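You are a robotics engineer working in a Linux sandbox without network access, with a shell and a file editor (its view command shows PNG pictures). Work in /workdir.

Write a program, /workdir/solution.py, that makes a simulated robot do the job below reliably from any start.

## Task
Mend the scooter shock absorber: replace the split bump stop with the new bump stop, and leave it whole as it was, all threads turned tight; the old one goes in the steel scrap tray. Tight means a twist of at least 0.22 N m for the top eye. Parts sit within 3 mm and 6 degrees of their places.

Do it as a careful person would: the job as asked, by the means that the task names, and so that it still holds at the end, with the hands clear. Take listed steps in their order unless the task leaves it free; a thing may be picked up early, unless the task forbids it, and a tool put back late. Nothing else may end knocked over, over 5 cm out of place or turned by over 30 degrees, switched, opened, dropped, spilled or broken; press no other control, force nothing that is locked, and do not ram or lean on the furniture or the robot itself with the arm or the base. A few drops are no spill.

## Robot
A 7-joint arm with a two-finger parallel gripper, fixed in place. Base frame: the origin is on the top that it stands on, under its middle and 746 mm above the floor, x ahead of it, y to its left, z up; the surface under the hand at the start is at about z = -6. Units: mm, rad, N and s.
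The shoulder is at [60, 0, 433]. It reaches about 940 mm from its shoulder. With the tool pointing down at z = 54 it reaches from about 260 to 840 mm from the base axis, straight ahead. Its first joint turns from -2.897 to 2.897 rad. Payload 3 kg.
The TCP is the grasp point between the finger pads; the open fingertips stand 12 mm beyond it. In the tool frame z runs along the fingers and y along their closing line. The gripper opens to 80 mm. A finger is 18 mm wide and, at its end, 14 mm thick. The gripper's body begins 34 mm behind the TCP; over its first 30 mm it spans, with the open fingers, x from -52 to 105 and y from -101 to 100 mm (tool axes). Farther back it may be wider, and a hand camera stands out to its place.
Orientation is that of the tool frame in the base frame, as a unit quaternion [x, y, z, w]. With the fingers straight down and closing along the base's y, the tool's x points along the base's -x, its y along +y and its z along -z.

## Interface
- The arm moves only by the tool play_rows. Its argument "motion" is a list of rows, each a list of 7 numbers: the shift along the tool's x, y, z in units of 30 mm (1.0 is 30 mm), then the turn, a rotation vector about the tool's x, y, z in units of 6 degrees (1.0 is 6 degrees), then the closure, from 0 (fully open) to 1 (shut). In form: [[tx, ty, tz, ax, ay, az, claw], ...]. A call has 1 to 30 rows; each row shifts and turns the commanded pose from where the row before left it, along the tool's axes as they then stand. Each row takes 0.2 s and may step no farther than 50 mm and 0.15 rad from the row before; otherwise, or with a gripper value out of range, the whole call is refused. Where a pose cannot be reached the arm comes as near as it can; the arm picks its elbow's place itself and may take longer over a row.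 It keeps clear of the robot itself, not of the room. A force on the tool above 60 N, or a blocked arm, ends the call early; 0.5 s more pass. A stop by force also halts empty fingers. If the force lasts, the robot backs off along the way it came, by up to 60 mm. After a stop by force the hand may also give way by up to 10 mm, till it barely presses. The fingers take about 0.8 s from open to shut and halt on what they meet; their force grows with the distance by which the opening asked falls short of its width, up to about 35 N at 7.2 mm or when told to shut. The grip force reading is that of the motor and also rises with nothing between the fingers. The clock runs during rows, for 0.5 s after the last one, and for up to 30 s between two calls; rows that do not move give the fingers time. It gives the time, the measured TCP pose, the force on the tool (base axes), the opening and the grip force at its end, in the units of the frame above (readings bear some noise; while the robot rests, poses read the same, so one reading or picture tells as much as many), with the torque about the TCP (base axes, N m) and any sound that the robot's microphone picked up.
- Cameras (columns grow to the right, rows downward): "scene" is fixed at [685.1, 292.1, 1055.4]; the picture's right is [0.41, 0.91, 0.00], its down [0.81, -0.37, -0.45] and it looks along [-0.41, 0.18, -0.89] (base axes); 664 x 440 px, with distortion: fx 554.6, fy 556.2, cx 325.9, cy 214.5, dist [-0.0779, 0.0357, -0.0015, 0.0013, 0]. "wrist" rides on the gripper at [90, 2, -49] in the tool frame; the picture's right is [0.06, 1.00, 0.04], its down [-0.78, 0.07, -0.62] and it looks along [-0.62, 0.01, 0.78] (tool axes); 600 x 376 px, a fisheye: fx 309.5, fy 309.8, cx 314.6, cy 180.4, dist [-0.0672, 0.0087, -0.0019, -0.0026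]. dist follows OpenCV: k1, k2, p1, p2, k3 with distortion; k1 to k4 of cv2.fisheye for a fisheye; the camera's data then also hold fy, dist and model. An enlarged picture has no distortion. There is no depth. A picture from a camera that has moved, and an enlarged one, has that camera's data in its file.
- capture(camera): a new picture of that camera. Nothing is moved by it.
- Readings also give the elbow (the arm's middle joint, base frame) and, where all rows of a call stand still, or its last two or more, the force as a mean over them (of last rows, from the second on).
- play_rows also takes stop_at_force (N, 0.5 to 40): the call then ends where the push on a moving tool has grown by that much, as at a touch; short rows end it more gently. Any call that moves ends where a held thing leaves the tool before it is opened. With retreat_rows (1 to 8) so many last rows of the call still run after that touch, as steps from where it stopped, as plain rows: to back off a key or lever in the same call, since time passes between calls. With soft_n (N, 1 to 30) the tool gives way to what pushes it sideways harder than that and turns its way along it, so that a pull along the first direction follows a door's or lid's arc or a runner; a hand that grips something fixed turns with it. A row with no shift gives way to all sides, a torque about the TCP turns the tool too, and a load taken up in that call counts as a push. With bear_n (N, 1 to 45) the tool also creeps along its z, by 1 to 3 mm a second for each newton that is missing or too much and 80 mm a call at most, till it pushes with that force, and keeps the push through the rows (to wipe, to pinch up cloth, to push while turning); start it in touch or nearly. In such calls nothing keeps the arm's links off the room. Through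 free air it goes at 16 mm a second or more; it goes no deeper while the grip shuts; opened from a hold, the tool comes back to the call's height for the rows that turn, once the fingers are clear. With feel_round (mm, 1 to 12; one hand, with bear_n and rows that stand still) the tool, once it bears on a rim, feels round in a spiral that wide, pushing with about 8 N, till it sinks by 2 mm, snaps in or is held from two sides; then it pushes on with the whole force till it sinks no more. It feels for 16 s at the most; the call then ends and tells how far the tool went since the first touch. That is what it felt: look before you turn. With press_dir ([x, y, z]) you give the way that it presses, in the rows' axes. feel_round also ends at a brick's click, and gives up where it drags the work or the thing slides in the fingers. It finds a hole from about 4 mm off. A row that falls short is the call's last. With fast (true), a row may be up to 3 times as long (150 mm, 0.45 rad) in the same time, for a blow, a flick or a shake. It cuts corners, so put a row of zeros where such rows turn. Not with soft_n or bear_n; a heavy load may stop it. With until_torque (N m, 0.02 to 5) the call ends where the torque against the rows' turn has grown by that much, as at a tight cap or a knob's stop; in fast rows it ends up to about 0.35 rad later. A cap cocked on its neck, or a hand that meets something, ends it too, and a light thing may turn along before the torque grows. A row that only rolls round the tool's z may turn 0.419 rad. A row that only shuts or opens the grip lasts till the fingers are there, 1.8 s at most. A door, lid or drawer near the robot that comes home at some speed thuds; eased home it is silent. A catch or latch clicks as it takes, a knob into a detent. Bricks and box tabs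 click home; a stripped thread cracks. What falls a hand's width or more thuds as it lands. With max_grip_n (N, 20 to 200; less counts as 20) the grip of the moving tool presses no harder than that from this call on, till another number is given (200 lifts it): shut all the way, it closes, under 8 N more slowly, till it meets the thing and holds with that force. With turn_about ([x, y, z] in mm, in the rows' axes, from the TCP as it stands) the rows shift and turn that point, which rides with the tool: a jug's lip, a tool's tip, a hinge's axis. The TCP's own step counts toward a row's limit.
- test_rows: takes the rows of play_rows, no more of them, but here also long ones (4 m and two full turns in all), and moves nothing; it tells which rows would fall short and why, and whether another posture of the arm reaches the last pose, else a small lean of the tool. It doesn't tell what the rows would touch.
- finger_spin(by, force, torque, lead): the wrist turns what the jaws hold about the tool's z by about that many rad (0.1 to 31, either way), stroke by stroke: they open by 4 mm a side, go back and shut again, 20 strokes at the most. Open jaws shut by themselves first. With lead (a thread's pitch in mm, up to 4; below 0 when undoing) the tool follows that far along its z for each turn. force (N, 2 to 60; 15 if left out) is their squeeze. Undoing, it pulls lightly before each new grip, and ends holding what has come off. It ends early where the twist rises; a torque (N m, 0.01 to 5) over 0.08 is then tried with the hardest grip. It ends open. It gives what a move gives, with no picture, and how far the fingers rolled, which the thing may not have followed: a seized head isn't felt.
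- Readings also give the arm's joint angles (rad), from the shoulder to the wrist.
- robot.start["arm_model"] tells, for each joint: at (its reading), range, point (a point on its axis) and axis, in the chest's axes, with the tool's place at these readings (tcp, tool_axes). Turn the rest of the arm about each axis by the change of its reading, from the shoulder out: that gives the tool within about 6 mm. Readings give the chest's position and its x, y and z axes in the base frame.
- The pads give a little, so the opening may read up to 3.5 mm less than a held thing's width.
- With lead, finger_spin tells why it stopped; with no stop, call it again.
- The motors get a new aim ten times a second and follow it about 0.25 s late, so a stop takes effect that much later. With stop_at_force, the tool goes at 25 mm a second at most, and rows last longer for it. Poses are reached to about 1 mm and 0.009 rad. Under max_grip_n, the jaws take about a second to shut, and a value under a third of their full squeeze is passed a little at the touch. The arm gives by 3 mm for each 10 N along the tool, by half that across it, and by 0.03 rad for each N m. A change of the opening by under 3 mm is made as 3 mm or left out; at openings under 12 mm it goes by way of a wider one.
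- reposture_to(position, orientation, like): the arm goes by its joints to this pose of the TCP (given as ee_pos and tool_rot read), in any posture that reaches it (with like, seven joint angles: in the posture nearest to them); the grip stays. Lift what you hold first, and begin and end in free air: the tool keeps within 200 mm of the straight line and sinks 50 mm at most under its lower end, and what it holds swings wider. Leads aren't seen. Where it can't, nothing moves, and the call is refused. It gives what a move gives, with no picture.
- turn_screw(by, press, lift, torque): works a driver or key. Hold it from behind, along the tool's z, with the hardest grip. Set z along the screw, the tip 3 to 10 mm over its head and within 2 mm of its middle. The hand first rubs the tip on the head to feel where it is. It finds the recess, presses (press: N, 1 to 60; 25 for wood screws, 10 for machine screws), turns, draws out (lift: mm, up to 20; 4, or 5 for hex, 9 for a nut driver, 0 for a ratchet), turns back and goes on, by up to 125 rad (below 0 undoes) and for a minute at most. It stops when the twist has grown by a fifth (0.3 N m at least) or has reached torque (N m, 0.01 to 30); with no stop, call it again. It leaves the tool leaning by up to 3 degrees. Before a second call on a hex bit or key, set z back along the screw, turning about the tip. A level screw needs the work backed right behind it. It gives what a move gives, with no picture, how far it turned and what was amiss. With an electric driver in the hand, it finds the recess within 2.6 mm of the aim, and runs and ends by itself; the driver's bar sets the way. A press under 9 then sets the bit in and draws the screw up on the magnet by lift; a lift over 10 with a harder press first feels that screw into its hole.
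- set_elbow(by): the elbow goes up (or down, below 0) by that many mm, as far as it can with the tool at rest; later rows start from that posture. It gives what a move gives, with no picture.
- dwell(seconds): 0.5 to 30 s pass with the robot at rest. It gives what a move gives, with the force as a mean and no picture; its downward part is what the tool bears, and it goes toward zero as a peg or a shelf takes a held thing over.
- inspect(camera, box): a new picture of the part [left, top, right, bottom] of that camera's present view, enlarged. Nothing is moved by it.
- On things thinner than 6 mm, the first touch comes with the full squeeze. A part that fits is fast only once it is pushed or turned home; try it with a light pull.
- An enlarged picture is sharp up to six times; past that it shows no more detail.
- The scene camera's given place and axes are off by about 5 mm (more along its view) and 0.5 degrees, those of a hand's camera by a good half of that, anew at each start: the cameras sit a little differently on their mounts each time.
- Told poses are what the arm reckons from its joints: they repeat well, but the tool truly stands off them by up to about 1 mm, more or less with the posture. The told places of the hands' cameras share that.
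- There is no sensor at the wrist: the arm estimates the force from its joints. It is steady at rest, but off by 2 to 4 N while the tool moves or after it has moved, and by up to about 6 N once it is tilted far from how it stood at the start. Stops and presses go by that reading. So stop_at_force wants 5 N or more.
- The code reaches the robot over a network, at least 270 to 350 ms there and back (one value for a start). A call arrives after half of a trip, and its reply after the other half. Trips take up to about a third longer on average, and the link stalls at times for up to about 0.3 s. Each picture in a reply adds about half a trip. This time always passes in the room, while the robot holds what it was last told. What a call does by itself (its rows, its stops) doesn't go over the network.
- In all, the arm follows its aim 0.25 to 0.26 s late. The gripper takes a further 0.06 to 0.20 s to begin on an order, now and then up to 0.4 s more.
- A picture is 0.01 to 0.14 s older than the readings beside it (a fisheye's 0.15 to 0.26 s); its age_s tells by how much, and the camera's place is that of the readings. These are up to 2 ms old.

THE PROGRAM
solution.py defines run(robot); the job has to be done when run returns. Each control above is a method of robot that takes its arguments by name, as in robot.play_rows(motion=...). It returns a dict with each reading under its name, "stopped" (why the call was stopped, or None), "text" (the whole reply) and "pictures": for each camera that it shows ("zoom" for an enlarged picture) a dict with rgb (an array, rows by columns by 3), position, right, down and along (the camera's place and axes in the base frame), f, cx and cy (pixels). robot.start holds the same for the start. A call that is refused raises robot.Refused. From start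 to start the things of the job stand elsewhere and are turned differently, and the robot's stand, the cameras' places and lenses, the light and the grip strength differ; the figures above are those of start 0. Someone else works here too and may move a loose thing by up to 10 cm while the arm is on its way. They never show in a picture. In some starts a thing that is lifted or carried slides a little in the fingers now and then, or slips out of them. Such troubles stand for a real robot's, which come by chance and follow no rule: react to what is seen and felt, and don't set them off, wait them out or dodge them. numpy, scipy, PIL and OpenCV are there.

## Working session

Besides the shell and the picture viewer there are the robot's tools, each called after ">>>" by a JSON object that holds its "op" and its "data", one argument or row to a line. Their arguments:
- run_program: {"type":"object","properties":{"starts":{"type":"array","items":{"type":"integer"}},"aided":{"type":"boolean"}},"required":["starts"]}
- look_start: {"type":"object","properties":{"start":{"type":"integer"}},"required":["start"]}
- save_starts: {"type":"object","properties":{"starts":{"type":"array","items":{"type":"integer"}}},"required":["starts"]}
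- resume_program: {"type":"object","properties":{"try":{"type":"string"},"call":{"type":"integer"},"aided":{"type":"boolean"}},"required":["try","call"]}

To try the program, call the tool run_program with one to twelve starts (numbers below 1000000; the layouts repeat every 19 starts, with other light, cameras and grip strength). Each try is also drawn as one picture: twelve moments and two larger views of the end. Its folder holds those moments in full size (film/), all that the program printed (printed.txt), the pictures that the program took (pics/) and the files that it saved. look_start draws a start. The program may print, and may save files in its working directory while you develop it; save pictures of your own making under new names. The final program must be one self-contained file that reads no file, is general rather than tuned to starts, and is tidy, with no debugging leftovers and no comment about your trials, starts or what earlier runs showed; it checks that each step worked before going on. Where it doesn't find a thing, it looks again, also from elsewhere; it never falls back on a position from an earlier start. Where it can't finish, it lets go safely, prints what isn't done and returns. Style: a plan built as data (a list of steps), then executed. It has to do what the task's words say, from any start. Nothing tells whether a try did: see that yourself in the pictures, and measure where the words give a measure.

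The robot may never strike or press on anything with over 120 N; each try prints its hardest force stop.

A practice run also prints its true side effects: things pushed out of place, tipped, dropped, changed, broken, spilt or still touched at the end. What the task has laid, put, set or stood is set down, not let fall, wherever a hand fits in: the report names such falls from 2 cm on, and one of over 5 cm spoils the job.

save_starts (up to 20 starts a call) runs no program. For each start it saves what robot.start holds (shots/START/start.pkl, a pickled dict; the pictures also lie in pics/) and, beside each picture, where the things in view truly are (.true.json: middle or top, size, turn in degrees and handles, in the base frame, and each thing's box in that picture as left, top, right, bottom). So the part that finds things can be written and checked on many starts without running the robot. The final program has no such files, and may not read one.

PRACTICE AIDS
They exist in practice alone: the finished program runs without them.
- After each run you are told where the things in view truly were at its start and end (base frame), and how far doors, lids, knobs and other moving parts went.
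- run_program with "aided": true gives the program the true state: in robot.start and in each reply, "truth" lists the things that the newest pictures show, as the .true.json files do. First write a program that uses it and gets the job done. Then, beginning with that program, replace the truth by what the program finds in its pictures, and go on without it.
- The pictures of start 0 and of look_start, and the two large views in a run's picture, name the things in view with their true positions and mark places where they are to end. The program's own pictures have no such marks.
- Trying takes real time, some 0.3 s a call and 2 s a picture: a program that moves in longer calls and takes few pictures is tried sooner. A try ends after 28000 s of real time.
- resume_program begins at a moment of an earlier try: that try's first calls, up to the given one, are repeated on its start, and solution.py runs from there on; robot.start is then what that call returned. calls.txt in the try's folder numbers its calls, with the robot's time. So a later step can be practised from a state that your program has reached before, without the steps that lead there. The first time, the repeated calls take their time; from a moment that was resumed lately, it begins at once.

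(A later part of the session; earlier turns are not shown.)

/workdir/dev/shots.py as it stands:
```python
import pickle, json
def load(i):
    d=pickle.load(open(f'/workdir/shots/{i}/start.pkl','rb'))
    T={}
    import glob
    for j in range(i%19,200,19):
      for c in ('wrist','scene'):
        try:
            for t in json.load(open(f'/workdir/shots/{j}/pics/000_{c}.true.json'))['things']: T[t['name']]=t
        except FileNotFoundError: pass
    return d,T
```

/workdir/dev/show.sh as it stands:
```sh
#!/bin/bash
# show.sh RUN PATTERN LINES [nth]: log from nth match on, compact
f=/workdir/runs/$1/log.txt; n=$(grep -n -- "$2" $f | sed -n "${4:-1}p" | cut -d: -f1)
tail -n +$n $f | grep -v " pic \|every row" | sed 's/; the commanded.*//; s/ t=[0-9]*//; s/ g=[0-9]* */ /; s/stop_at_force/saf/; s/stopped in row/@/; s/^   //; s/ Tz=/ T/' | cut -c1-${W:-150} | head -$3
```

```bash
cd /workdir; W=190 dev/show.sh 012_start3 "STEP screw the top" 150
```

```text
# STEP screw the top eye on tight call 350 free_run 24.810688236911034
# > take top eye
# CHOSE [43.2,346.3,23.4] twist -0.05 lean 0.0 open 45 room 17
352 [13] p=[45.1,347.9,83.5] y=-90.2 tl=0.2 F=[1.4,-1.5,1.5] T0.07 w=44.9 
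# TABLE top eye err [0.1,-0.5,0.9] yaw -90.0 tilt 0.0 (0.92, 0.95) true [43,347,14] yaw 90 tilt 0
# CHOSE [43.1,346.5,23.4] twist -0.05 lean 0.0 open 45 room 16
355 [6] p=[44.4,348.6,62.4] y=-90.2 tl=0.1 F=[0.1,-0.8,1.5] T-0.04 w=44.9 
356 [7] saf=10 p=[45.0,348.2,37.7] y=-90.2 tl=0.2 F=[-0.5,-0.8,4.1] T0.05 w=44.9 
357 [3] saf=10 p=[43.2,346.4,32.4] y=-89.7 tl=0.1 F=[-1.6,0.4,2.3] T-0.04 w=44.9 
358 [3] saf=10 p=[42.7,347.0,27.2] y=-90.2 tl=0.5 F=[-2.0,0.2,2.9] T0.22 w=44.9 
359 [2] saf=10 p=[42.7,347.3,23.4] y=-90.2 tl=0.5 F=[-1.3,-0.2,3.2] T0.34 w=44.9 
360 [1] max_grip_n=200.0 p=[42.7,347.3,23.4] y=-90.2 tl=0.4 F=[-1.4,-0.2,3.3] T0.29 w=20.2 
# > lift
361 [4] saf=25 p=[42.7,347.0,37.9] y=-90.1 tl=0.5 F=[-0.5,0.0,-0.3] T0.02 w=20.2 
# > put_on_rod
# CHOSE [175.2,408.8,182.1] twist -0.0 lean 0.0 open 36 room 122
363 [23] p=[176.7,411.1,219.9] y=-105.6 tl=0.4 F=[-0.9,-1.1,-0.3] T-0.08 w=20.2 
# HAND[-0.9,-0.1,0.8]0.0 top eye err [-0.2,0.2,0.6] yaw -105.4 tilt 0.5 (0.94, 0.77) true [177,411,210] yaw 74 tilt 1
365 [6] p=[176.1,409.9,219.0] y=-105.6 tl=0.4 F=[-0.3,-0.3,-0.5] T0.01 w=20.2 
366 [3] saf=10 p=[175.8,409.9,212.1] y=-105.6 tl=0.4 F=[0.0,-0.8,0.7] T0.03 w=20.2 
367 [3] saf=10 p=[175.3,408.0,206.4] y=-105.6 tl=0.4 F=[0.6,1.0,0.9] T-0.07 w=20.2 
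368 [2] saf=10 p=[175.4,407.9,202.1] y=-106.1 tl=0.4 F=[0.5,-0.2,1.2] T0.03 w=20.2 
369 [9] saf=8 p=[175.2,408.1,188.2] y=-106.1 tl=0.3 F=[-0.6,0.3,1.9] T0.12 w=20.2 @ 7: touch
# > let_go
370 [1] p=[175.2,408.1,188.1] y=-106.1 tl=0.3 F=[-0.6,0.3,1.8] T0.12 w=36.3 
371 [5] p=[174.9,408.1,226.3] y=-106.1 tl=0.3 F=[-0.1,-0.6,0.5] T-0.09 w=36.3 
372 [6] p=[175.8,409.9,229.2] y=-105.8 tl=0.1 F=[-0.2,-1.3,1.0] T0.06 w=36.3 
# ROD[-0.0,0.0,5.1] top eye err [0.0,-0.1,0.6] yaw 74.0 tilt 0.3 (0.98, 0.93) true [175,408,178] yaw 74 tilt 0
# > take top eye
# CHOSE [175.0,407.9,187.1] twist -0.0 lean 0.0 open 45 room 127
375 [6] p=[175.8,410.0,226.5] y=-105.8 tl=0.1 F=[0.4,-1.0,2.3] T0.08 w=45.3 
376 [7] saf=10 p=[175.8,410.1,200.7] y=-105.8 tl=0.1 F=[-0.7,-0.9,3.2] T0.0 w=45.3 
377 [3] saf=10 p=[175.5,407.3,197.0] y=-106.3 tl=0.0 F=[-1.2,-0.1,3.4] T0.0 w=45.3 
378 [3] saf=10 p=[174.4,408.1,190.8] y=-105.7 tl=0.0 F=[-0.3,-1.0,2.1] T-0.05 w=45.3 
379 [2] saf=10 p=[174.4,408.1,187.5] y=-105.8 tl=0.0 F=[0.0,-1.3,1.8] T-0.01 w=45.3 
380 [1] p=[174.4,408.1,187.4] y=-105.8 tl=0.0 F=[0.2,-1.5,1.9] T-0.01 w=24.4 
381 [1] max_grip_n=200.0 p=[174.9,408.0,187.5] y=-105.8 tl=0.0 F=[2.3,-1.8,1.4] T0.04 w=20.2 
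# > screw_home
382 [2] p=[174.8,408.1,187.4] y=-150.7 tl=0.1 F=[-1.9,-0.9,2.6] T0.2 w=20.2 
383 [1] p=[174.8,408.1,187.3] y=-150.6 tl=0.1 F=[-2.7,-0.9,2.4] T0.22 w=46.2 
384 [8] p=[174.3,408.7,185.9] y=29.7 tl=0.2 F=[0.0,-0.2,1.6] T-0.03 w=46.2 
385 [1] p=[174.3,408.7,185.8] y=29.3 tl=0.2 F=[-0.1,0.0,2.1] T-0.01 w=24.4 
386 [1] max_grip_n=200.0 p=[174.6,407.9,185.8] y=29.3 tl=0.2 F=[0.6,-1.8,2.8] T-0.01 w=20.2 
387 [8] p=[175.2,408.3,185.2] y=-151.2 tl=0.2 F=[1.9,-0.3,1.7] T-0.02 w=20.2 
388 [1] p=[174.2,407.9,186.3] y=-150.7 tl=0.2 F=[-1.1,0.2,1.1] T-0.2 w=46.2 
389 [8] p=[174.4,408.0,185.3] y=29.7 tl=0.5 F=[0.2,0.8,1.1] T0.03 w=46.2 
390 [1] p=[174.3,408.0,185.2] y=29.2 tl=0.5 F=[0.2,1.1,1.0] T0.0 w=24.4 
391 [1] max_grip_n=200.0 p=[174.5,407.8,185.2] y=29.2 tl=0.5 F=[1.0,0.0,1.3] T0.0 w=20.2 
392 [8] p=[175.5,408.8,184.6] y=-151.2 tl=0.2 F=[1.6,0.0,0.2] T-0.1 w=20.2 
393 [1] p=[174.7,408.4,184.7] y=-150.8 tl=0.4 F=[-0.2,0.4,0.9] T-0.01 w=46.2 
394 [8] p=[174.8,408.5,184.6] y=29.7 tl=0.1 F=[-1.5,0.0,1.3] T-0.11 w=46.2 
395 [1] p=[175.0,408.4,184.4] y=29.2 tl=0.1 F=[-1.4,0.4,1.2] T0.01 w=24.4 
396 [1] max_grip_n=200.0 p=[175.2,408.2,184.4] y=29.2 tl=0.2 F=[-0.5,-0.8,1.7] T-0.01 w=20.2 
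397 [8] p=[175.0,408.2,184.1] y=-150.7 tl=0.1 F=[-0.5,0.3,1.3] T0.08 w=20.2 
398 [1] p=[175.1,408.1,184.7] y=-150.7 tl=0.1 F=[-0.5,-0.9,0.9] T0.09 w=46.2 
399 [8] p=[174.6,408.4,183.9] y=29.5 tl=0.2 F=[-0.5,-1.8,-0.1] T-0.18 w=46.2 
400 [1] p=[174.6,408.4,183.8] y=29.2 tl=0.2 F=[-0.5,-1.4,-0.2] T-0.16 w=24.4 
401 [1] max_grip_n=200.0 p=[174.8,408.0,183.8] y=29.2 tl=0.3 F=[0.7,-2.8,0.0] T-0.09 w=20.2 
402 [8] p=[175.4,408.6,183.3] y=-151.3 tl=0.3 F=[3.6,-0.6,0.8] T-0.04 w=20.2 
403 [1] p=[174.3,408.3,184.0] y=-150.8 tl=0.4 F=[0.0,-0.1,0.7] T-0.02 w=46.2 
404 [8] p=[174.8,408.4,182.9] y=29.7 tl=0.4 F=[2.0,1.0,0.6] T0.09 w=46.2 
405 [1] p=[174.8,408.4,182.8] y=29.2 tl=0.4 F=[1.9,0.8,0.4] T0.22 w=24.4 
406 [1] max_grip_n=200.0 p=[175.1,408.2,182.8] y=29.2 tl=0.5 F=[2.9,0.1,0.5] T0.21 w=20.2 
407 [8] p=[174.7,408.2,182.2] y=-150.8 tl=0.3 F=[2.5,-1.9,0.6] T-0.04 w=20.2 
408 [1] p=[174.6,408.2,182.4] y=-150.8 tl=0.4 F=[1.5,-1.1,0.7] T0.23 w=46.2 
409 [8] p=[174.5,408.4,182.1] y=29.5 tl=0.3 F=[1.1,-0.6,1.3] T0.02 w=46.2 
410 [1] p=[174.5,408.4,182.1] y=29.2 tl=0.3 F=[1.0,-0.7,1.5] T0.03 w=24.4 
411 [1] max_grip_n=200.0 p=[174.6,408.1,182.0] y=29.2 tl=0.3 F=[1.9,-1.8,2.0] T0.06 w=20.2 
412 [8] p=[175.2,408.1,181.4] y=-150.8 tl=0.2 F=[-0.7,-1.7,1.8] T-0.04 w=20.2 
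413 [1] p=[174.3,408.3,181.6] y=-150.8 tl=0.2 F=[0.5,-0.5,1.9] T0.05 w=46.2 
414 [8] p=[174.9,408.2,181.4] y=29.4 tl=0.1 F=[1.6,0.6,0.5] T-0.17 w=46.2 
415 [1] p=[174.8,408.2,181.3] y=29.2 tl=0.1 F=[1.3,0.6,0.3] T-0.18 w=24.4 
416 [1] max_grip_n=200.0 p=[174.8,408.2,181.3] y=29.2 tl=0.1 F=[1.2,0.8,0.4] T-0.18 w=20.2 
417 [8] p=[175.0,408.0,180.8] y=-150.7 tl=0.0 F=[0.4,1.7,-2.3] T0.07 w=20.2 
418 [1] p=[175.1,408.2,181.5] y=-150.7 tl=0.0 F=[0.1,-0.4,0.5] T-0.01 w=46.2 
419 [8] p=[174.8,407.8,180.1] y=29.5 tl=0.0 F=[-0.1,-0.5,1.8] T-0.07 w=46.2 
420 [1] p=[174.6,408.1,180.2] y=29.3 tl=0.1 F=[0.1,0.0,2.0] T-0.12 w=24.4 
421 [1] max_grip_n=200.0 p=[174.8,407.9,180.2] y=29.2 tl=0.1 F=[0.3,-0.6,2.3] T-0.14 w=20.2 
422 [4] p=[174.8,408.6,179.9] y=-52.9 tl=0.0 F=[1.8,0.3,-0.6] T0.1 w=20.2 
423 [30] until_torque=0.5 p=[175.1,408.6,179.8] y=-114.0 tl=0.1 F=[-1.6,-1.1,2.5] T-0.48 w=20.2 @ 23: the torque grew by the amount asked
424 [1] p=[175.1,408.6,179.7] y=-114.0 tl=0.1 F=[1.8,-2.6,1.7] T0.7 w=20.2 
425 [1] p=[175.3,408.6,178.5] y=-115.2 tl=0.2 F=[0.1,-1.0,0.7] T-0.04 w=46.2 
426 [5] p=[174.7,408.3,213.7] y=-115.2 tl=0.2 F=[0.6,0.2,0.8] T-0.04 w=46.2 
427 [7] p=[175.3,408.2,227.7] y=-105.3 tl=0.2 F=[0.8,-0.3,-0.1] T-0.16 w=46.2 
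# ROD[-0.0,0.1,-0.2] top eye err [-0.0,0.2,0.3] yaw 65.7 tilt 0.1 (0.97, 0.81) true [175,408,173] yaw 66 tilt 0
# > take top eye
# CHOSE [175.0,408.2,181.8] twist -0.15 lean 0.0 open 45 room 121
430 [7] p=[175.1,408.1,220.2] y=-113.6 tl=0.2 F=[-1.9,-0.6,2.0] T0.12 w=46.2 
431 [7] saf=10 p=[175.3,408.3,194.0] y=-113.6 tl=0.2 F=[-1.8,-1.2,2.3] T-0.04 w=46.2 
432 [2] saf=10 p=[175.1,407.7,191.3] y=-114.4 tl=0.5 F=[-1.6,-0.8,1.5] T-0.07 w=46.2 
433 [3] saf=10 p=[174.3,408.1,186.3] y=-114.4 tl=0.3 F=[-0.9,-0.4,1.2] T-0.01 w=46.2 
434 [2] saf=10 p=[174.2,407.9,181.9] y=-114.4 tl=0.3 F=[-0.7,-0.4,1.2] T0.0 w=46.2 
435 [1] p=[174.2,407.9,181.9] y=-114.4 tl=0.3 F=[-0.6,-0.4,1.3] T0.0 w=24.4 
436 [1] max_grip_n=200.0 p=[174.7,407.7,181.9] y=-114.3 tl=0.3 F=[0.3,-3.6,2.5] T0.0 w=20.2 
# > unscrew 24.504327345872415
437 [5] p=[175.0,407.9,181.8] y=-97.5 tl=0.2 F=[-0.2,-6.3,4.5] T-0.02 w=20.2 
438 [6] p=[175.3,408.4,182.1] y=29.5 tl=0.0 F=[1.7,-0.6,2.1] T-0.1 w=20.2 
439 [1] p=[174.2,408.2,181.7] y=30.0 tl=0.5 F=[-0.6,0.6,1.5] T-0.03 w=46.2 
440 [8] p=[174.7,408.2,182.6] y=-150.7 tl=0.3 F=[-2.2,-0.7,0.4] T0.06 w=46.2 
441 [1] p=[174.7,408.3,182.7] y=-150.2 tl=0.3 F=[-1.9,-0.6,0.4] T0.02 w=24.4 
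442 [1] max_grip_n=200.0 p=[175.0,408.1,182.6] y=-150.3 tl=0.3 F=[-0.5,-1.9,0.2] T-0.03 w=20.2 
443 [8] p=[174.9,408.3,183.3] y=30.0 tl=0.1 F=[1.5,-2.6,1.8] T-0.12 w=20.2 
444 [1] p=[174.3,408.5,182.7] y=29.9 tl=0.7 F=[1.1,0.0,0.2] T-0.07 w=46.2 
445 [8] p=[174.2,408.5,183.3] y=-150.6 tl=0.5 F=[1.0,-0.6,1.3] T-0.14 w=46.2 
446 [1] p=[174.3,408.5,183.3] y=-150.2 tl=0.5 F=[1.2,-0.7,1.3] T-0.11 w=24.4 
447 [1] max_grip_n=200.0 p=[174.5,408.1,183.3] y=-150.2 tl=0.5 F=[2.6,-2.3,2.1] T-0.1 w=20.2 
448 [8] p=[175.3,408.6,184.0] y=29.8 tl=0.3 F=[3.7,-3.7,3.7] T0.03 w=20.2 
449 [1] p=[175.3,408.6,184.0] y=29.8 tl=0.3 F=[-0.2,-1.4,-0.2] T0.01 w=46.2 
450 [8] p=[174.8,408.1,183.6] y=-150.7 tl=0.6 F=[0.2,1.1,1.4] T0.05 w=46.2 
451 [1] p=[174.8,408.2,183.7] y=-150.3 tl=0.6 F=[0.3,1.1,1.4] T-0.01 w=24.4 
452 [1] max_grip_n=200.0 p=[174.8,408.1,183.7] y=-150.3 tl=0.6 F=[0.6,0.6,1.2] T0.09 w=20.2 
453 [8] p=[175.1,408.1,184.1] y=30.3 tl=0.3 F=[3.6,-1.3,1.3] T0.0 w=20.2 
454 [1] p=[175.1,408.1,184.1] y=30.4 tl=0.3 F=[0.4,-0.3,0.0] T0.06 w=46.2 
455 [8] p=[174.2,408.5,185.0] y=-150.6 tl=0.2 F=[0.1,-0.2,0.7] T0.14 w=46.2 
456 [1] p=[174.2,408.5,185.0] y=-150.2 tl=0.2 F=[0.3,-0.1,0.8] T0.12 w=24.4 
457 [1] max_grip_n=200.0 p=[174.4,408.0,184.8] y=-150.2 tl=0.2 F=[0.5,-2.4,0.6] T-0.01 w=20.2 
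458 [8] p=[175.4,408.7,185.5] y=30.0 tl=0.3 F=[3.7,-1.0,0.2] T0.01 w=20.2 
459 [1] p=[174.6,408.3,184.4] y=30.0 tl=0.3 F=[1.1,-0.4,0.8] T0.0 w=46.2 
460 [8] p=[174.4,408.6,185.4] y=-150.3 tl=0.6 F=[-0.1,-1.1,1.2] T0.01 w=46.2 
461 [1] p=[174.4,408.6,185.4] y=-150.5 tl=0.6 F=[0.3,-1.1,1.1] T0.0 w=24.4 
462 [1] max_grip_n=200.0 p=[174.4,407.8,185.4] y=-150.3 tl=0.6 F=[1.4,-2.6,1.7] T0.0 w=20.2 
463 [8] p=[175.5,408.5,186.2] y=29.7 tl=0.1 F=[3.2,-1.2,1.3] T0.04 w=20.2 
464 [1] p=[174.4,408.1,186.0] y=29.9 tl=0.4 F=[1.3,-1.1,1.2] T-0.04 w=46.2 
465 [8] p=[174.7,408.1,186.2] y=-150.7 tl=0.3 F=[0.2,0.3,2.2] T0.3 w=46.2 
466 [1] p=[174.6,408.1,186.1] y=-150.3 tl=0.3 F=[-0.2,0.2,2.3] T0.25 w=24.4 
467 [1] max_grip_n=200.0 p=[174.7,407.9,186.1] y=-150.3 tl=0.3 F=[0.3,-0.9,2.5] T0.21 w=20.2 
468 [8] p=[175.3,408.3,186.8] y=30.0 tl=0.2 F=[4.2,-1.3,1.4] T0.06 w=20.2 
469 [1] p=[174.3,408.0,186.8] y=29.9 tl=0.2 F=[0.5,0.0,1.6] T0.11 w=46.2 
470 [8] p=[174.3,407.8,187.3] y=-150.6 tl=0.5 F=[1.1,-0.7,0.1] T-0.09 w=46.2 
471 [1] p=[174.2,407.8,187.3] y=-150.1 tl=0.5 F=[0.8,-1.0,0.1] T-0.1 w=24.4 
472 [1] max_grip_n=200.0 p=[174.3,407.6,187.3] y=-150.1 tl=0.5 F=[1.3,-2.3,0.2] T-0.15 w=20.2 
473 [8] p=[175.6,408.6,187.7] y=29.4 tl=0.1 F=[2.9,-3.4,3.2] T0.0 w=20.2 
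474 [1] p=[174.4,408.6,187.6] y=29.4 tl=0.5 F=[-0.5,-1.1,0.8] T-0.09 w=46.2 
475 [8] p=[174.9,408.6,187.8] y=-150.7 tl=0.6 F=[0.3,-1.2,0.8] T0.03 w=46.2 
476 [1] p=[174.1,408.3,187.7] y=-150.6 tl=0.6 F=[0.6,-0.3,1.1] T0.0 w=24.4 
477 [1] max_grip_n=200.0 p=[174.2,407.8,187.7] y=-150.6 tl=0.6 F=[1.4,-2.4,1.6] T0.18 w=20.2 
478 [8] p=[175.0,408.8,188.1] y=30.0 tl=0.8 F=[3.3,1.9,1.3] T-0.02 w=20.2 
479 [3] p=[174.7,408.7,192.5] y=30.0 tl=0.8 F=[4.1,0.7,-1.8] T0.05 w=20.2 
480 [5] p=[174.6,408.6,191.7] y=58.0 tl=0.1 F=[0.9,-0.2,0.6] T0.08 w=20.2 
481 [5] saf=8 p=[175.2,408.9,187.7] y=57.9 tl=0.1 F=[0.5,-1.4,4.7] T0.0 w=20.2 @ 5: touch
# > screw_home
482 [10] p=[174.3,407.9,187.4] y=-150.3 tl=0.2 F=[-1.9,-1.4,-0.1] T0.02 w=20.2 
483 [1] p=[174.3,407.9,187.4] y=-150.6 tl=0.1 F=[-0.9,1.8,1.3] T-0.03 w=46.2 
484 [8] p=[174.6,409.0,187.0] y=30.1 tl=0.2 F=[0.0,-1.5,1.2] T-0.09 w=46.2 
485 [1] p=[174.5,409.0,187.0] y=29.5 tl=0.2 F=[0.1,-1.2,0.6] T-0.1 w=24.4 
486 [1] max_grip_n=200.0 p=[175.0,408.2,187.1] y=29.7 tl=0.3 F=[0.6,-0.9,0.1] T-0.13 w=20.2 @ 1: the force on the tool passed its limit at 80 N (the readings are from after the stop)
487 [8] p=[175.0,408.4,186.3] y=-150.8 tl=0.1 F=[0.8,0.3,-0.6] T-0.1 w=20.2 
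488 [1] p=[175.0,408.3,187.3] y=-150.8 tl=0.1 F=[0.1,-0.1,-0.1] T-0.07 w=46.2 
489 [8] p=[174.7,408.7,186.4] y=29.4 tl=0.3 F=[0.2,-0.8,1.1] T0.02 w=46.2 
490 [1] p=[175.1,408.3,185.9] y=29.1 tl=0.3 F=[0.1,-0.7,0.8] T-0.02 w=24.4 
```

```bash
cd /workdir && for s in 3 4; do echo == $s; W=170 dev/show.sh 012_start$s "STEP screw the top" 900 | grep -n "#\|until_torque\|limit\|saf=8" | cut -c1-170 | tail -42; done
```

```text
== 3
1:# STEP screw the top eye on tight call 350 free_run 24.810688236911034
2:# > take top eye
3:# CHOSE [43.2,346.3,23.4] twist -0.05 lean 0.0 open 45 room 17
5:# TABLE top eye err [0.1,-0.5,0.9] yaw -90.0 tilt 0.0 (0.92, 0.95) true [43,347,14] yaw 90 tilt 0
6:# CHOSE [43.1,346.5,23.4] twist -0.05 lean 0.0 open 45 room 16
13:# > lift
15:# > put_on_rod
16:# CHOSE [175.2,408.8,182.1] twist -0.0 lean 0.0 open 36 room 122
18:# HAND[-0.9,-0.1,0.8]0.0 top eye err [-0.2,0.2,0.6] yaw -105.4 tilt 0.5 (0.94, 0.77) true [177,411,210] yaw 74 tilt 1
23:369 [9] saf=8 p=[175.2,408.1,188.2] y=-106.1 tl=0.3 F=[-0.6,0.3,1.9] T0.12 w=20.2 @ 7: touch
24:# > let_go
28:# ROD[-0.0,0.0,5.1] top eye err [0.0,-0.1,0.6] yaw 74.0 tilt 0.3 (0.98, 0.93) true [175,408,178] yaw 74 tilt 0
29:# > take top eye
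30:# CHOSE [175.0,407.9,187.1] twist -0.0 lean 0.0 open 45 room 127
38:# > screw_home
80:423 [30] until_torque=0.5 p=[175.1,408.6,179.8] y=-114.0 tl=0.1 F=[-1.6,-1.1,2.5] T-0.48 w=20.2 @ 23: the torque grew by the amount asked
85:# ROD[-0.0,0.1,-0.2] top eye err [-0.0,0.2,0.3] yaw 65.7 tilt 0.1 (0.97, 0.81) true [175,408,173] yaw 66 tilt 0
86:# > take top eye
87:# CHOSE [175.0,408.2,181.8] twist -0.15 lean 0.0 open 45 room 121
95:# > unscrew 24.504327345872415
140:481 [5] saf=8 p=[175.2,408.9,187.7] y=57.9 tl=0.1 F=[0.5,-1.4,4.7] T0.0 w=20.2 @ 5: touch
141:# > screw_home
146:486 [1] max_grip_n=200.0 p=[175.0,408.2,187.1] y=29.7 tl=0.3 F=[0.6,-0.9,0.1] T-0.13 w=20.2 @ 1: the force on the tool passed its limit at 80 N (the readings are from
178:518 [19] until_torque=0.5 p=[174.8,408.1,182.0] y=-146.8 tl=0.1 F=[-1.3,-0.2,0.8] T-0.26 w=20.2 @ 19: the torque grew by the amount asked
183:# ROD[0.0,-0.3,0.0] top eye err [-0.0,-0.1,0.6] yaw -147.0 tilt 0.4 (0.98, 0.83) true [175,408,173] yaw -147 tilt 0
184:# > take top eye
185:# CHOSE [175.0,407.9,182.0] twist -0.72 lean 0.0 open 45 room 115
193:# > unscrew 24.79225152959904
241:579 [5] saf=8 p=[174.9,407.7,190.4] y=-105.4 tl=0.1 F=[-1.1,-0.8,1.4] T-0.06 w=20.2 @ 3: touch
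242:# > screw_home
284:621 [19] until_torque=0.5 p=[175.4,408.6,183.8] y=-111.4 tl=0.4 F=[0.0,1.3,0.8] T-0.32 w=20.2 @ 6: the torque grew by the amount asked
289:626 [14] until_torque=0.5 p=[175.5,408.6,183.5] y=-115.2 tl=0.3 F=[-0.2,0.2,3.0] T-0.32 w=20.2 @ 3: the torque grew by the amount asked
294:631 [12] until_torque=0.5 p=[175.3,408.8,183.0] y=-117.1 tl=0.3 F=[-2.1,-0.6,1.4] T-0.31 w=20.2 @ 2: the torque grew by the amount asked
299:# ROD[-0.1,0.1,-0.1] top eye err [-0.1,0.1,0.4] yaw 62.6 tilt 0.0 (0.94, 0.74) true [175,408,173] yaw -117 tilt 0
300:# > take top eye
301:# CHOSE [174.9,408.1,181.9] twist -0.2 lean 0.0 open 45 room 122
309:# > unscrew 24.554561424938274
355:690 [5] saf=8 p=[175.3,408.9,189.0] y=-118.0 tl=0.2 F=[-2.2,-0.8,3.0] T0.28 w=20.2 @ 4: touch
== 4
1:# STEP screw the top eye on tight call 326 free_run 21.416705834989575
2:# > take top eye
3:# CHOSE [407.1,205.5,25.5] twist -0.03 lean 0.0 open 46 room 19
5:# TABLE top eye err [-0.2,0.1,0.9] yaw 30.0 tilt 0.0 (0.88, 0.97) true [407,206,16] yaw -151 tilt 0
6:# CHOSE [406.8,206.1,25.5] twist -0.01 lean 0.0 open 46 room 18
13:# > lift
15:# > put_on_rod
16:# CHOSE [283.4,281.0,186.4] twist -0.0 lean 0.01 open 36 room 17
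18:# HAND[-0.9,0.2,0.4]0.3 top eye err [0.5,0.8,0.7] yaw 51.6 tilt 0.4 (0.97, 0.99) true [285,282,214] yaw -128 tilt 0
23:345 [9] saf=8 p=[282.9,280.1,192.0] y=-128.6 tl=0.6 F=[1.6,10.1,-27.1] T0.07 w=20.5 @ 7: touch
24:# > let_go
28:# ROD[-0.1,0.1,5.4] top eye err [0.1,-0.3,0.9] yaw 50.9 tilt 0.4 (0.97, 1.0) true [283,281,182] yaw -129 tilt 0
29:# > take top eye
30:# CHOSE [283.1,280.6,191.5] twist -0.01 lean 0.0 open 46 room 17
38:# > screw_home
75:394 [30] until_torque=0.5 p=[282.3,280.4,185.2] y=-147.7 tl=0.4 F=[1.2,-2.4,0.3] T-0.09 w=20.5 
76:395 [9] until_torque=0.5 p=[282.1,280.7,185.2] y=-173.2 tl=0.2 F=[0.4,8.5,-14.8] T-0.18 w=20.5 
81:400 [30] until_torque=0.5 p=[283.3,280.9,184.3] y=-77.1 tl=0.3 F=[-13.3,-6.7,35.1] T-0.24 w=20.5 @ 30: the torque grew by the amount asked
86:405 [30] until_torque=0.5 p=[283.3,280.7,183.9] y=-79.1 tl=0.3 F=[-3.4,2.6,2.1] T-0.44 w=20.5 @ 2: the torque grew by the amount asked
91:# ROD[-0.1,-0.1,0.2] top eye err [0.2,-0.3,0.7] yaw 100.6 tilt 0.2 (0.99, 0.86) true [283,281,177] yaw -79 tilt 0
92:# > take top eye
93:# CHOSE [283.2,280.8,186.3] twist 0.86 lean 0.0 open 46 room 46
101:# > unscrew 23.48436650386537
147:464 [5] saf=8 p=[283.0,280.7,192.9] y=-8.1 tl=0.1 F=[2.2,4.0,-17.2] T-0.09 w=20.5 @ 5: touch
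148:# > screw_home
185:501 [24] until_torque=0.5 p=[283.9,281.1,186.5] y=-136.8 tl=0.3 F=[-4.1,1.0,0.3] T-0.55 w=20.5 @ 13: the torque grew by the amount asked
190:506 [13] until_torque=0.5 p=[284.0,281.1,186.4] y=-139.9 tl=0.3 F=[-2.7,1.4,-0.9] T-0.55 w=20.5 @ 3: the torque grew by the amount asked
195:# ROD[-0.1,-0.2,0.2] top eye err [0.0,-0.5,0.8] yaw -140.9 tilt 0.2 (0.95, 0.93) true [283,281,177] yaw 40 tilt 0
```

```bash
cd /workdir && for s in 2 8; do echo == $s; W=190 dev/show.sh 012_start$s "STEP screw the top" 900 | grep "#\|until_torque\|limit\|saf=8\|left\|feel" | cut -c1-190 | head -60; done
```

```text
== 2
# STEP screw the top eye on tight call 328 free_run 23.84561955947844
# > take top eye
# CHOSE [289.6,257.8,24.0] twist -0.08 lean 0.0 open 44 room 30
# TABLE top eye err [-0.5,1.3,0.8] yaw 43.6 tilt 0.0 (0.91, 0.98) true [290,256,15] yaw -136 tilt 0
# CHOSE [289.5,257.3,24.0] twist -0.08 lean 0.0 open 44 room 29
# > lift
# > put_on_rod
# CHOSE [175.2,372.1,176.8] twist 0.52 lean 0.0 open 35 room 14
# HAND[-0.5,-0.2,0.5]-0.2 top eye err [-0.6,1.4,0.6] yaw 103.1 tilt 0.7 (0.99, 0.98) true [176,373,205] yaw -77 tilt 1
347 [8] saf=8 p=[175.0,372.3,183.2] y=-77.4 tl=0.2 F=[-1.7,0.2,1.1] T-0.08 w=19.3 @ 6: touch
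# > let_go
# ROD[-0.1,0.4,5.5] top eye err [0.3,1.4,1.0] yaw 102.8 tilt 0.2 (0.95, 0.83) true [175,371,173] yaw -77 tilt 0
# > take top eye
# CHOSE [175.3,372.4,182.2] twist 0.52 lean 0.0 open 44 room 14
# > screw_home
396 [2] until_torque=0.5 p=[174.3,372.4,174.8] y=-152.2 tl=0.1 F=[-6.0,-1.9,-1.5] T0.0 w=19.3 
401 [30] until_torque=0.5 p=[175.2,372.3,174.4] y=-58.0 tl=0.0 F=[-2.5,-3.7,-0.6] T-0.31 w=19.3 
402 [30] until_torque=0.5 p=[174.2,372.3,174.1] y=-143.7 tl=0.2 F=[1.2,-5.4,-0.3] T-0.22 w=19.3 
403 [3] until_torque=0.5 p=[174.2,372.4,174.1] y=-152.5 tl=0.3 F=[-4.3,-5.8,0.7] T-0.19 w=19.3 
408 [30] until_torque=0.5 p=[175.2,372.2,174.1] y=-58.2 tl=0.1 F=[-1.7,-5.9,-1.1] T-0.15 w=19.3 
409 [30] until_torque=0.5 p=[174.4,372.4,173.7] y=-140.5 tl=0.3 F=[-1.7,-2.6,-0.8] T-0.52 w=19.3 @ 30: the torque grew by the amount asked
414 [4] until_torque=0.5 p=[174.4,372.5,173.5] y=-150.6 tl=0.4 F=[-1.0,-0.6,0.2] T0.62 w=19.3 
419 [30] until_torque=0.5 p=[174.5,372.4,172.8] y=23.2 tl=0.3 F=[-2.8,0.5,0.0] T-0.06 w=19.3 @ 3: the torque grew by the amount asked
# ROD[0.6,0.5,0.7] top eye err [0.9,1.6,1.2] yaw -157.3 tilt 0.2 (1.0, 0.86) true [175,371,168] yaw 23 tilt 0
# > take top eye
# CHOSE [175.9,372.6,177.4] twist -0.87 lean 0.5 open 44 room 14
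# > unscrew 28.890807379388605
485 [5] saf=8 p=[179.3,375.0,186.4] y=-59.1 tl=0.3 F=[0.5,0.8,-1.0] T-0.06 w=19.3 @ 5: touch
# > screw_home
# FAILED in screw_home the jaws missed the top eye
# STEPFAIL screw the top eye on tight the jaws missed the top eye
# > recover
# STEP screw the top eye on tight call 492 free_run 29.690807379388605
# ROD top eye NONE true [507,462,4] yaw -49 tilt 93
# > take_stock top eye
# TABLE scrap tray err [0.4,6.7,-0.6] yaw 67.0 tilt 0.0 (0.63, 1.0) true [320,384,5] yaw 63 tilt 0
# TABLE split bump stop err [1.2,0.4,-3.2] yaw 0.5 tilt 0.0 (0.86, 0.82) true [322,394,5] yaw 100 tilt 0
# TABLE top eye err [-0.2,1.7,0.7] yaw 130.7 tilt 92.8 (0.89, 0.85) true [507,462,4] yaw -49 tilt 93
# > take top eye
# CHOSE [513.0,469.0,9.9] twist -0.09 lean 0.5 open 49 room 70
# TABLE top eye err [0.5,2.2,0.7] yaw 130.8 tilt 92.8 (0.95, 0.77) true [507,462,4] yaw -49 tilt 93
# CHOSE [513.7,469.5,9.9] twist -0.09 lean 0.5 open 49 room 70
# > lift
# > put_on_rod
# CHOSE [175.3,366.7,176.5] twist 0.27 lean -1.13 open 44 room 29
# HAND[-0.3,-0.2,0.1]0.1 top eye err [0.8,1.4,2.0] yaw 177.4 tilt 27.3 (0.98, 0.78) true [175,367,252] yaw -2 tilt 28
525 [29] saf=8 p=[176.6,358.7,258.7] y=-92.0 tl=36.3 F=[0.7,-0.7,-1.2] T-0.15 w=28.2 out of reach,approached as far as the arm can: row 3 (row 3: joint 4,6 at its end (1 is at the shoulder);
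526 [3] bear_n=8 feel_round=3 press_dir=[0.8625513019817644,0.0014323188647323193,-0.5059675878079848] p=[176.2,356.4,258.4] y=-92.0 tl=36.3 F=[-0.1,-0.8,-1.0] T-0.19 w=28.2 out of reach,app
527 [30] saf=8 p=[177.7,357.4,251.2] y=-92.1 tl=35.7 F=[-0.2,-1.4,-0.6] T-0.22 w=28.2 out of reach,approached as far as the arm can: row 4 (row 4: joint 3,4,6 at its end (1 is at the shoulde
528 [3] bear_n=8 feel_round=3 press_dir=[0.5924039855742278,-0.003861262364983241,0.8056318070488024] p=[177.8,357.4,248.5] y=-92.0 tl=35.1 F=[1.0,-1.8,-0.6] T-0.05 w=28.2 out of reach,appro
529 [26] saf=8 p=[177.3,357.7,246.2] y=-92.1 tl=35.3 F=[1.0,-2.2,-0.7] T-0.04 w=28.2 out of reach,approached as far as the arm can: row 2 (row 2: joint 3,4,6 at its end (1 is at the shoulder
530 [3] bear_n=8 feel_round=3 press_dir=[0.575706212994379,-0.0035079403650137833,0.8176490999653006] p=[177.4,358.9,243.0] y=-92.1 tl=34.6 F=[0.0,-1.8,-0.4] T-0.11 w=28.2 out of reach,appro
# HAND[-0.0,-0.2,-0.2]0.1 top eye err [0.9,1.4,1.2] yaw 177.6 tilt 37.5 (0.96, 0.78) true [177,356,250] yaw -2 tilt 38
537 [25] saf=8 p=[178.7,342.0,246.0] y=-91.7 tl=33.7 F=[-0.6,-2.6,-0.9] T-0.19 w=28.2 out of reach,approached as far as the arm can: row 4 (row 4: joint 4,6 at its end (1 is at the shoulder)
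538 [3] bear_n=8 feel_round=3 press_dir=[0.7235413278280138,-0.00321021041119719,-0.6902735989982437] p=[178.8,342.0,246.1] y=-91.7 tl=33.7 F=[-0.7,-2.4,-0.8] T-0.18 w=28.2 out of reach,appr
539 [25] saf=8 p=[179.8,342.7,237.7] y=-91.9 tl=33.5 F=[-0.8,-0.5,-1.0] T-0.29 w=28.2 out of reach,approached as far as the arm can: row 4 (row 4: joint 4,6 at its end (1 is at the shoulder)
540 [3] bear_n=8 feel_round=3 press_dir=[0.5548943049415728,-0.01214060128788807,0.8318322644282181] p=[179.9,343.0,231.9] y=-91.8 tl=32.9 F=[-0.8,-1.0,-0.9] T-0.23 w=28.2 out of reach,appro
541 [21] saf=8 p=[179.9,343.0,232.0] y=-91.8 tl=32.9 F=[-1.2,-0.8,-1.1] T-0.32 w=28.2 out of reach,approached as far as the arm can: row 1 (row 1: joint 3,4,6 at its end (1 is at the shoulde
542 [3] bear_n=8 feel_round=3 press_dir=[0.5424862753885306,-0.015029049760719556,0.8399302165527616] p=[179.8,343.2,229.4] y=-91.8 tl=32.3 F=[-1.8,-0.9,-0.8] T-0.2 w=28.2 out of reach,appro
# HAND[0.2,0.2,0.5]-0.1 top eye err [1.2,1.8,1.0] yaw 177.9 tilt 39.0 (0.97, 0.77) true [179,340,249] yaw -2 tilt 40
== 8
# STEP screw the top eye on tight call 316 free_run 21.41406841334735
# > take top eye
# CHOSE [330.1,259.9,27.6] twist 0.02 lean 0.0 open 43 room 15
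# TABLE top eye err [-0.1,0.0,0.9] yaw -135.1 tilt 0.0 (0.89, 1.0) true [330,260,19] yaw -135 tilt 0
# CHOSE [329.9,260.0,27.6] twist 0.02 lean 0.0 open 43 room 15
# > lift
# > put_on_rod
# CHOSE [262.1,387.6,171.9] twist -0.0 lean -0.0 open 34 room 20
# HAND[-0.7,-0.2,0.3]0.1 top eye err [0.0,0.4,-0.2] yaw -117.7 tilt 0.3 (0.97, 0.99) true [259,385,203] yaw -118 tilt 0
335 [8] saf=8 p=[261.9,387.1,177.1] y=-117.3 tl=0.6 F=[-0.2,0.4,2.3] T-0.01 w=18.5 @ 7: touch
# > let_go
# ROD[-0.0,-0.1,4.9] top eye err [0.2,0.1,0.5] yaw 63.2 tilt 1.1 (0.95, 1.0) true [262,387,169] yaw -117 tilt 0
# > take top eye
# CHOSE [262.3,387.0,177.3] twist 0.01 lean 0.0 open 43 room 18
# > screw_home
384 [30] until_torque=0.5 p=[262.1,387.1,171.9] y=-134.2 tl=0.0 F=[-4.2,2.6,0.3] T-0.09 w=18.5 
385 [10] until_torque=0.5 p=[262.0,387.2,171.9] y=-161.9 tl=0.0 F=[-5.2,2.1,3.6] T0.31 w=18.5 
390 [30] until_torque=0.5 p=[262.7,387.3,171.3] y=5.2 tl=0.4 F=[-3.3,2.6,-0.1] T-0.18 w=18.5 @ 6: the torque grew by the amount asked
# ROD[-0.0,0.1,0.2] top eye err [0.1,0.7,-0.1] yaw -175.2 tilt 0.2 (0.99, 0.83) true [262,387,165] yaw 5 tilt 0
# > take top eye
# CHOSE [262.1,387.7,172.7] twist -1.01 lean 0.8 open 43 room 5
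# > unscrew 22.23602457535643
446 [5] saf=8 p=[266.5,389.4,180.6] y=-71.2 tl=8.5 F=[-1.3,-0.1,6.1] T0.04 w=18.5 
# > screw_home
# FAILED in screw_home the jaws missed the top eye
# STEPFAIL screw the top eye on tight the jaws missed the top eye
# > recover
# STEP screw the top eye on tight call 453 free_run 23.036024575356432
# ROD top eye NONE true [124,234,8] yaw 141 tilt 93
# > take_stock top eye
# TABLE scrap tray err [17.7,0.5,-0.3] yaw 25.8 tilt 0.0 (0.79, 1.0) true [493,594,10] yaw -64 tilt 0
# TABLE split bump stop err [0.6,1.4,-3.4] yaw 0.2 tilt 0.0 (0.76, 0.62) true [495,599,10] yaw 118 tilt 0
# TABLE top eye NONE true [124,234,8] yaw 141 tilt 93
# TABLE top eye err [0.3,-1.0,1.4] yaw -42.0 tilt 92.8 (0.72, 0.81) true [124,234,8] yaw 141 tilt 93
# > take top eye
# FAILED in choose the hand has no room or no reach there
# STEPFAIL screw the top eye on tight the hand has no room or no reach there
# > recover
# STEP screw the top eye on tight call 465 free_run 23.036024575356432
# > take top eye
# FAILED in choose the hand has no room or no reach there
# STEPFAIL screw the top eye on tight the hand has no room or no reach there
# > recover
# STEP screw the top eye on tight call 467 free_run 23.036024575356432
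# > take top eye
# FAILED in choose the hand has no room or no reach there
# STEPFAIL screw the top eye on tight the hand has no room or no reach there
# > recover
```

```bash
cd /workdir && sed -n '/^51[3-9] \|^52[0-4] /p' runs/012_start2/log.txt | cut -c1-520; echo; sed -n '/^46[0-4] /p' runs/012_start8/log.txt | cut -c1-620; grep SURVEY runs/012_start{2,8}/log.txt
```

```text
513 [2] stop_at_force=10 t=1002 p=[513.5,469.2,9.5] y=-138.9 tl=28.3 F=[0.1,-0.3,-0.1] Tz=-0.04 w=49.5 g=0 
514 [1] max_grip_n=200.0 t=1004 p=[513.6,469.6,9.6] y=-138.8 tl=28.2 F=[-0.4,-0.1,2.6] Tz=-0.05 w=28.2 g=58 
515 [4] stop_at_force=25 t=1006 p=[513.2,469.0,24.3] y=-138.8 tl=28.2 F=[0.2,1.3,-1.0] Tz=-0.07 w=28.2 g=57 
516 test_rows [9] would fall short: row 8, 9 (row 8: joint 5 at its end (1 is at the shoulder); short by 0.0 mm and 0.122 rad; no clear posture reaches the last pose from here; it does with the tool turned by [-0.192, -0.017, -0.175] rad about the base axes)
517 test_rows [9] every row is in reach
518 [30] t=1013 p=[210.1,393.6,262.8] y=-98.8 tl=0.4 F=[-1.1,-0.5,-0.6] Tz=-0.15 w=28.2 g=58 
519 [19] t=1016 p=[175.5,367.1,263.3] y=-92.6 tl=37.1 F=[0.7,-2.5,-0.4] Tz=-0.14 w=28.2 g=58 out of reach,approached as far as the arm can: row 10 (row 10: joint 4,6 at its end (1 is at the shoulder); short by 0.0 mm and 0.105 rad)
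520 pic wrist zoom
521 [6] t=1019 p=[175.0,365.9,261.3] y=-92.5 tl=37.0 F=[0.7,-2.8,0.0] Tz=-0.14 w=28.2 g=58 
522 [3] stop_at_force=10 t=1021 p=[175.2,363.3,257.0] y=-92.6 tl=36.5 F=[1.7,-2.0,-1.4] Tz=-0.22 w=28.2 g=59 
523 [13] stop_at_force=10 t=1022 p=[175.2,363.3,257.0] y=-92.6 tl=36.5 F=[1.6,-2.3,-1.4] Tz=-0.21 w=28.2 g=58 out of reach,approached as far as the arm can: row 1 (row 1: joint 4,6 at its end (1 is at the shoulder); short by 7.0 mm and 0.052 rad)
524 [14] stop_at_force=10 t=1023 p=[175.4,363.3,258.0] y=-92.6 tl=36.5 F=[1.1,-1.9,-1.3] Tz=-0.19 w=28.2 g=58 out of reach,approached as far as the arm can: row 1 (row 1: joint 3,4,6 at its end (1 is at the shoulder); short by 5.0 mm and 0.035 rad)

460 [9] t=876 p=[314.3,321.0,414.9] y=-117.3 tl=35.3 F=[-2.6,3.2,-0.3] Tz=0.3 w=45.1 g=0 
461 pic wrist wrist
462 pic wrist zoom
463 pic wrist zoom
464 [1] t=880 p=[314.3,321.1,414.9] y=-117.3 tl=35.3 F=[-2.5,3.1,-0.2] Tz=0.29 w=45.1 g=0 
runs/012_start2/log.txt:   # SURVEY tip [175.3,372.0,161.1] level -6.9 scale 0.9727 yaw 41.1 tilt [-0.0004,0.0008] mount [-2.194,-3.22,3.194,0.005,0.003,0.002]
runs/012_start2/log.txt:   # SURVEY err xy [0.3,1.0] level 0.1 plate 0.7 yaw 41.0 leaflet [-141.0,237.0,-110.0] 74.0
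runs/012_start8/log.txt:   # SURVEY tip [262.1,387.6,157.7] level -1.7 scale 0.9223 yaw 50.4 tilt [-0.001,-0.0] mount [-0.383,-3.288,-3.069,0.001,0.002,0.0]
runs/012_start8/log.txt:   # SURVEY err xy [0.1,0.6] level 0.3 plate -0.2 yaw 50.0 leaflet [78.0,228.0,-98.0] -93.0
```

```bash
cd /workdir && python3 -c "
import pickle,numpy as np
s=pickle.load(open('runs/012_start2/start.pk','rb'))
for k,v in s['arm_model'].items(): print(k,v)
print(s['joint angles'],s['ee_pos'],s['tool_rot'],s['chest position'],s['chest axes'],s['elbow'])
print([k for k in s])
"; grep -h test_rows runs/012_*/log.txt | grep -v "every row" | cut -c1-420 | head -8
```

```text
at [0.38938, -0.13439, 0.05498, 2.28987, 0.0103, 0.98576, 0.43808]
range [[-2.86234, 2.86234], [-1.72788, 1.72788], [-2.86234, 2.86234], [0.10472, 3.03687], [-2.86234, 2.86234], [-0.57596, 3.12414], [-3.64774, 2.07694]]
point [[60.0, 0.0, 0.0], [60.0, 0.0, 0.0], [20.8, -16.1, 313.2], [94.6, 19.1, 324.2], [425.3, 175.2, 181.0], [425.3, 175.2, 181.0], [505.0, 212.7, 74.0]]
axis [[0.0, 0.0, 1.0], [-0.3796, 0.9252, 0.0], [-0.124, -0.0509, 0.991], [-0.4294, 0.9031, -0.0074], [0.7547, 0.3544, -0.5521], [-0.4243, 0.9055, 0.0012], [-0.0003, 0.0012, -1.0]]
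slides [False, False, False, False, False, False, False]
tcp [505.0, 212.8, -26.0]
tool_axes [[-1.0, -0.0001, 0.0003], [-0.0001, 1.0, 0.0012], [-0.0003, 0.0012, -1.0]]
[0.389, -0.134, 0.056, 2.29, 0.01, 0.986, 0.438] [504.9, 212.7, 407.1] [0.0, 1.0, 0.001, 0.0] [0.1, 0.0, 433.1] [[1.0, 0.0, 0.0], [0.0, 1.0, 0.0], [0.0, 0.0, 1.0]] [95.0, 19.1, 757.1]
['stopped', 'text', 'time', 'ee_pos', 'tool_rot', 'contact_force', 'ft_torque', 'width', 'grip_force', 'joint angles', 'elbow', 'chest position', 'chest axes', 'truth', 'pictures', 'arm_model']
263 test_rows [6] would fall short: row 4, 5 (row 4: joint 4 at its end (1 is at the shoulder); short by 0.0 mm and 0.401 rad; another posture of the arm reaches the last pose)
264 test_rows [6] would fall short: row 4, 5 (row 4: joint 4 at its end (1 is at the shoulder); short by 0.0 mm and 0.401 rad; another posture of the arm reaches the last pose)
265 test_rows [6] would fall short: row 4, 5 (row 4: joint 4 at its end (1 is at the shoulder); short by 0.0 mm and 0.209 rad; another posture of the arm reaches the last pose)
266 test_rows [8] would fall short: row 6, 7 (row 6: joint 4 at its end (1 is at the shoulder); short by 0.0 mm and 0.244 rad; another posture of the arm reaches the last pose)
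267 test_rows [8] would fall short: row 6, 7 (row 6: joint 4 at its end (1 is at the shoulder); short by 0.0 mm and 0.244 rad; another posture of the arm reaches the last pose)
268 test_rows [6] would fall short: row 4, 5 (row 4: joint 4 at its end (1 is at the shoulder); short by 0.0 mm and 0.209 rad; another posture of the arm reaches the last pose)
269 test_rows [8] would fall short: row 6 (row 6: joint 4 at its end (1 is at the shoulder); short by 2.0 mm and 0.192 rad; another posture of the arm reaches the last pose)
270 test_rows [6] would fall short: row 4 (row 4: joint 4 at its end (1 is at the shoulder); short by 2.0 mm and 0.14 rad; another posture of the arm reaches the last pose)
```

```bash
cd /workdir
cat dev/t5.py; cat dev/calib.py; cat dev/sheet.py
```

```text
from data import *
from shots import load
import time
g=lib('arm','vision','things','bench'); globals().update({k:v for k,v in g.items() if k[0]!='_'})
np.set_printoptions(precision=1,suppress=True,linewidth=200)
out=[]
for i in range(39):
    d,T=load(i); p=spot_absorber([View(x) for x in d['pictures'].values()])
    out.append(None if p is None else round(float(apart(p,np.array(T['top eye']['centre'])))))
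print(out)
cal=pickle.load(open('cal.pkl','rb')); ims=[]
for run in RUNS:
    fs=sorted(glob.glob(f'/workdir/runs/{run}/c*.pkl'))[:3]; rs=[rec(run,int(f[-7:-4])) for f in fs]; T={}
    for r in rs: T.update(r['T'])
    c=cal[run]; vs=[View(r['pic'],c[7:13]) for r in rs if r['kind']=='wrist']
    p=spot_absorber(vs); t0=time.time()
    rough=Body(BASE_SOLIDS,c[:3]+[3,-2,4],turn(UP*(c[3]+.02)),c[4]*.98)
    base,eye,m=measure_absorber([r['pic'] for r in tagged(run,'survey')],rough); t1=time.time()
    print(run,round(apart(p,c[:3])),base.pos-c[:3],round(base.scale/c[4],3),m[:3]-c[7:10],round(np.degrees(wrap(bearing(eye.rot[:,0])-c[5],0,np.pi)),1),round(t1-t0,1),end=' ')
    B=Bench(Body(BASE_SOLIDS,c[:3],turn(UP*c[3]),c[4]),eye,vs)
    print(round(time.time()-t1,1),round(np.degrees(bearing(B.leaflet.rot[:,0]))),T.get('leaflet',{}).get('yaw'),B.leaflet.own(np.array(T['leaflet']['centre'])) if 'leaflet' in T else '')
    im=np.dstack([B.free*160+B.table*60,B.free*160+B.table*60,(B.leaflet.depth(B.cells+UP*2)>0)*255]).astype(np.uint8)
    for k,sp in zip(range(6),B.parking_spots(np.array([60.,0,433]))): cv2.circle(im,tuple(((sp-B.cells[0,0])[1::-1]/4).astype(int).tolist()),3,(255,0,0),-1)
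    for v,r in zip(vs,rs):
      hand=Body(finger_solids(80.),r['pos'],Rotation.from_quat(r['quat']).as_matrix())
      for th,col in((TRAY,(0,120,0)),(NEW_STOP,(255,0,255))):
        for k,sp in enumerate(B.strangers(v,th,hand)): cv2.circle(im,tuple(((sp-B.cells[0,0])[1::-1]/4).astype(int).tolist()),5 if k==0 else 2,col,1)
    ims.append(im)
sheet(ims,'/workdir/dev/a.png',5,1.3)
"""joint fit of model dims. groups: list of dict(views=[pics], bodies=fn(dims,nuis)->list of (Body,screens), mount=fn(nuis), x=init nuis, sig=prior sigma)"""
from data import *
from scipy.spatial import cKDTree
g=lib('arm','vision'); globals().update({k:v for k,v in g.items() if k[0]!='_'})
def joint(groups,dims,dsig,reaches,verbose=True):
    keys=[k for k in dims if dsig.get(k,1.0)>0]; d0=dict(dims); dims=dict(dims)
    for G in groups:
        G.setdefault('x0',G['x'].copy()); G.setdefault('V',[View(p) for p in G['views']])
    for reach in reaches:
        H=np.diag([1/dsig.get(k,1.0)**2 for k in keys]); b=np.array([(d0[k]-dims[k])/dsig.get(k,1.0)**2 for k in keys]); back=[]; res=[]
        for G in groups:
            x=G['x']; J=[];r=[]
            def allpts(dm,xx): return [bd.hull for bd,_ in G['bodies'](dm,xx)]
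            base=G['bodies'](dims,x); P0=[bd.hull for bd,_ in base]; m0=G['mount'](x)
            pert=[(allpts({**dims,k:dims[k]+1e-3},x),m0,1e-3) for k in keys]
            for i in range(len(x)):
                xx=x.copy(); xx[i]+=G['sig'][i]*1e-3; pert.append((allpts(dims,xx),G['mount'](xx),G['sig'][i]*1e-3))
            for pic,V in zip(G['views'],G['V']):
                v=View.__new__(View); v.__dict__.update(V.__dict__); v.position=V.position+V.axes@m0[:3]; v.axes=V.axes@turn(m0[3:])
                for bi,(bd,scr) in enumerate(base):
                    pts,px,nm=drawn(v,bd,scr); ok=v.shows(px)
                    if not ok.any(): continue
                    pts,px,nm=pts[ok],px[ok],nm[ok]
                    idx=cKDTree(P0[bi]).query(bd.place(pts))[1]
                    dens=v.density(bd.place(pts).mean(0)); span=max(2.0,reach*dens)
                    off,dis=nearest_edges(v,px,nm,span); w=np.sqrt(dis/(1+(2*off/span)**2))/1.5
                    J.append(np.column_stack([((V.pixels((V.local(P[bi][idx])-m[:3])@turn(m[3:]))-px)*nm).sum(1)/e if len(P[bi])==len(P0[bi]) else 0*off for P,m,e in pert])*w[:,None]); r.append(off*w); res.append(np.abs(off[dis>.3])/dens)
            J=np.vstack(J); r=np.concatenate(r); A=J[:,:len(keys)]; B=J[:,len(keys):]
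            BB=np.linalg.inv(B.T@B+np.diag(1/G['sig']**2)); br=B.T@r+(G['x0']-x)/G['sig']**2; AB=A.T@B
            H=H+A.T@A-AB@BB@AB.T; b=b+A.T@r-AB@BB@br; back.append((BB,br,AB))
        d=np.linalg.solve(H,b) if keys else np.zeros(0)
        for k,e in zip(keys,d): dims[k]+=e
        for G,(BB,br,AB) in zip(groups,back): G['x']=G['x']+BB@(br-AB.T@d)
    if verbose:
        sd=np.sqrt(np.diag(np.linalg.inv(H))) if keys else []
        print('median res mm',np.median(np.concatenate(res)).round(3),' '.join(f'{k}={dims[k]:.2f}±{s:.2f}' for k,s in zip(keys,sd)))
    return dims
import sys
from PIL import Image
def sheet(files, out, cols=3, scale=1.0):
    ims=[Image.open(f).convert('RGB') if isinstance(f,str) else Image.fromarray(f) for f in files]
    if scale!=1: ims=[i.resize((int(i.width*scale),int(i.height*scale)),Image.LANCZOS) for i in ims]
    w=max(i.width for i in ims); h=max(i.height for i in ims)
    cols=min(cols,len(ims))
    W=Image.new('RGB',(w*cols,h*((len(ims)+cols-1)//cols)))
    for j,im in enumerate(ims): W.paste(im,((j%cols)*w,(j//cols)*h))
    W.save(out)
if __name__=='__main__':
    sheet(sys.argv[4:],sys.argv[1],int(sys.argv[2]),float(sys.argv[3]))
```

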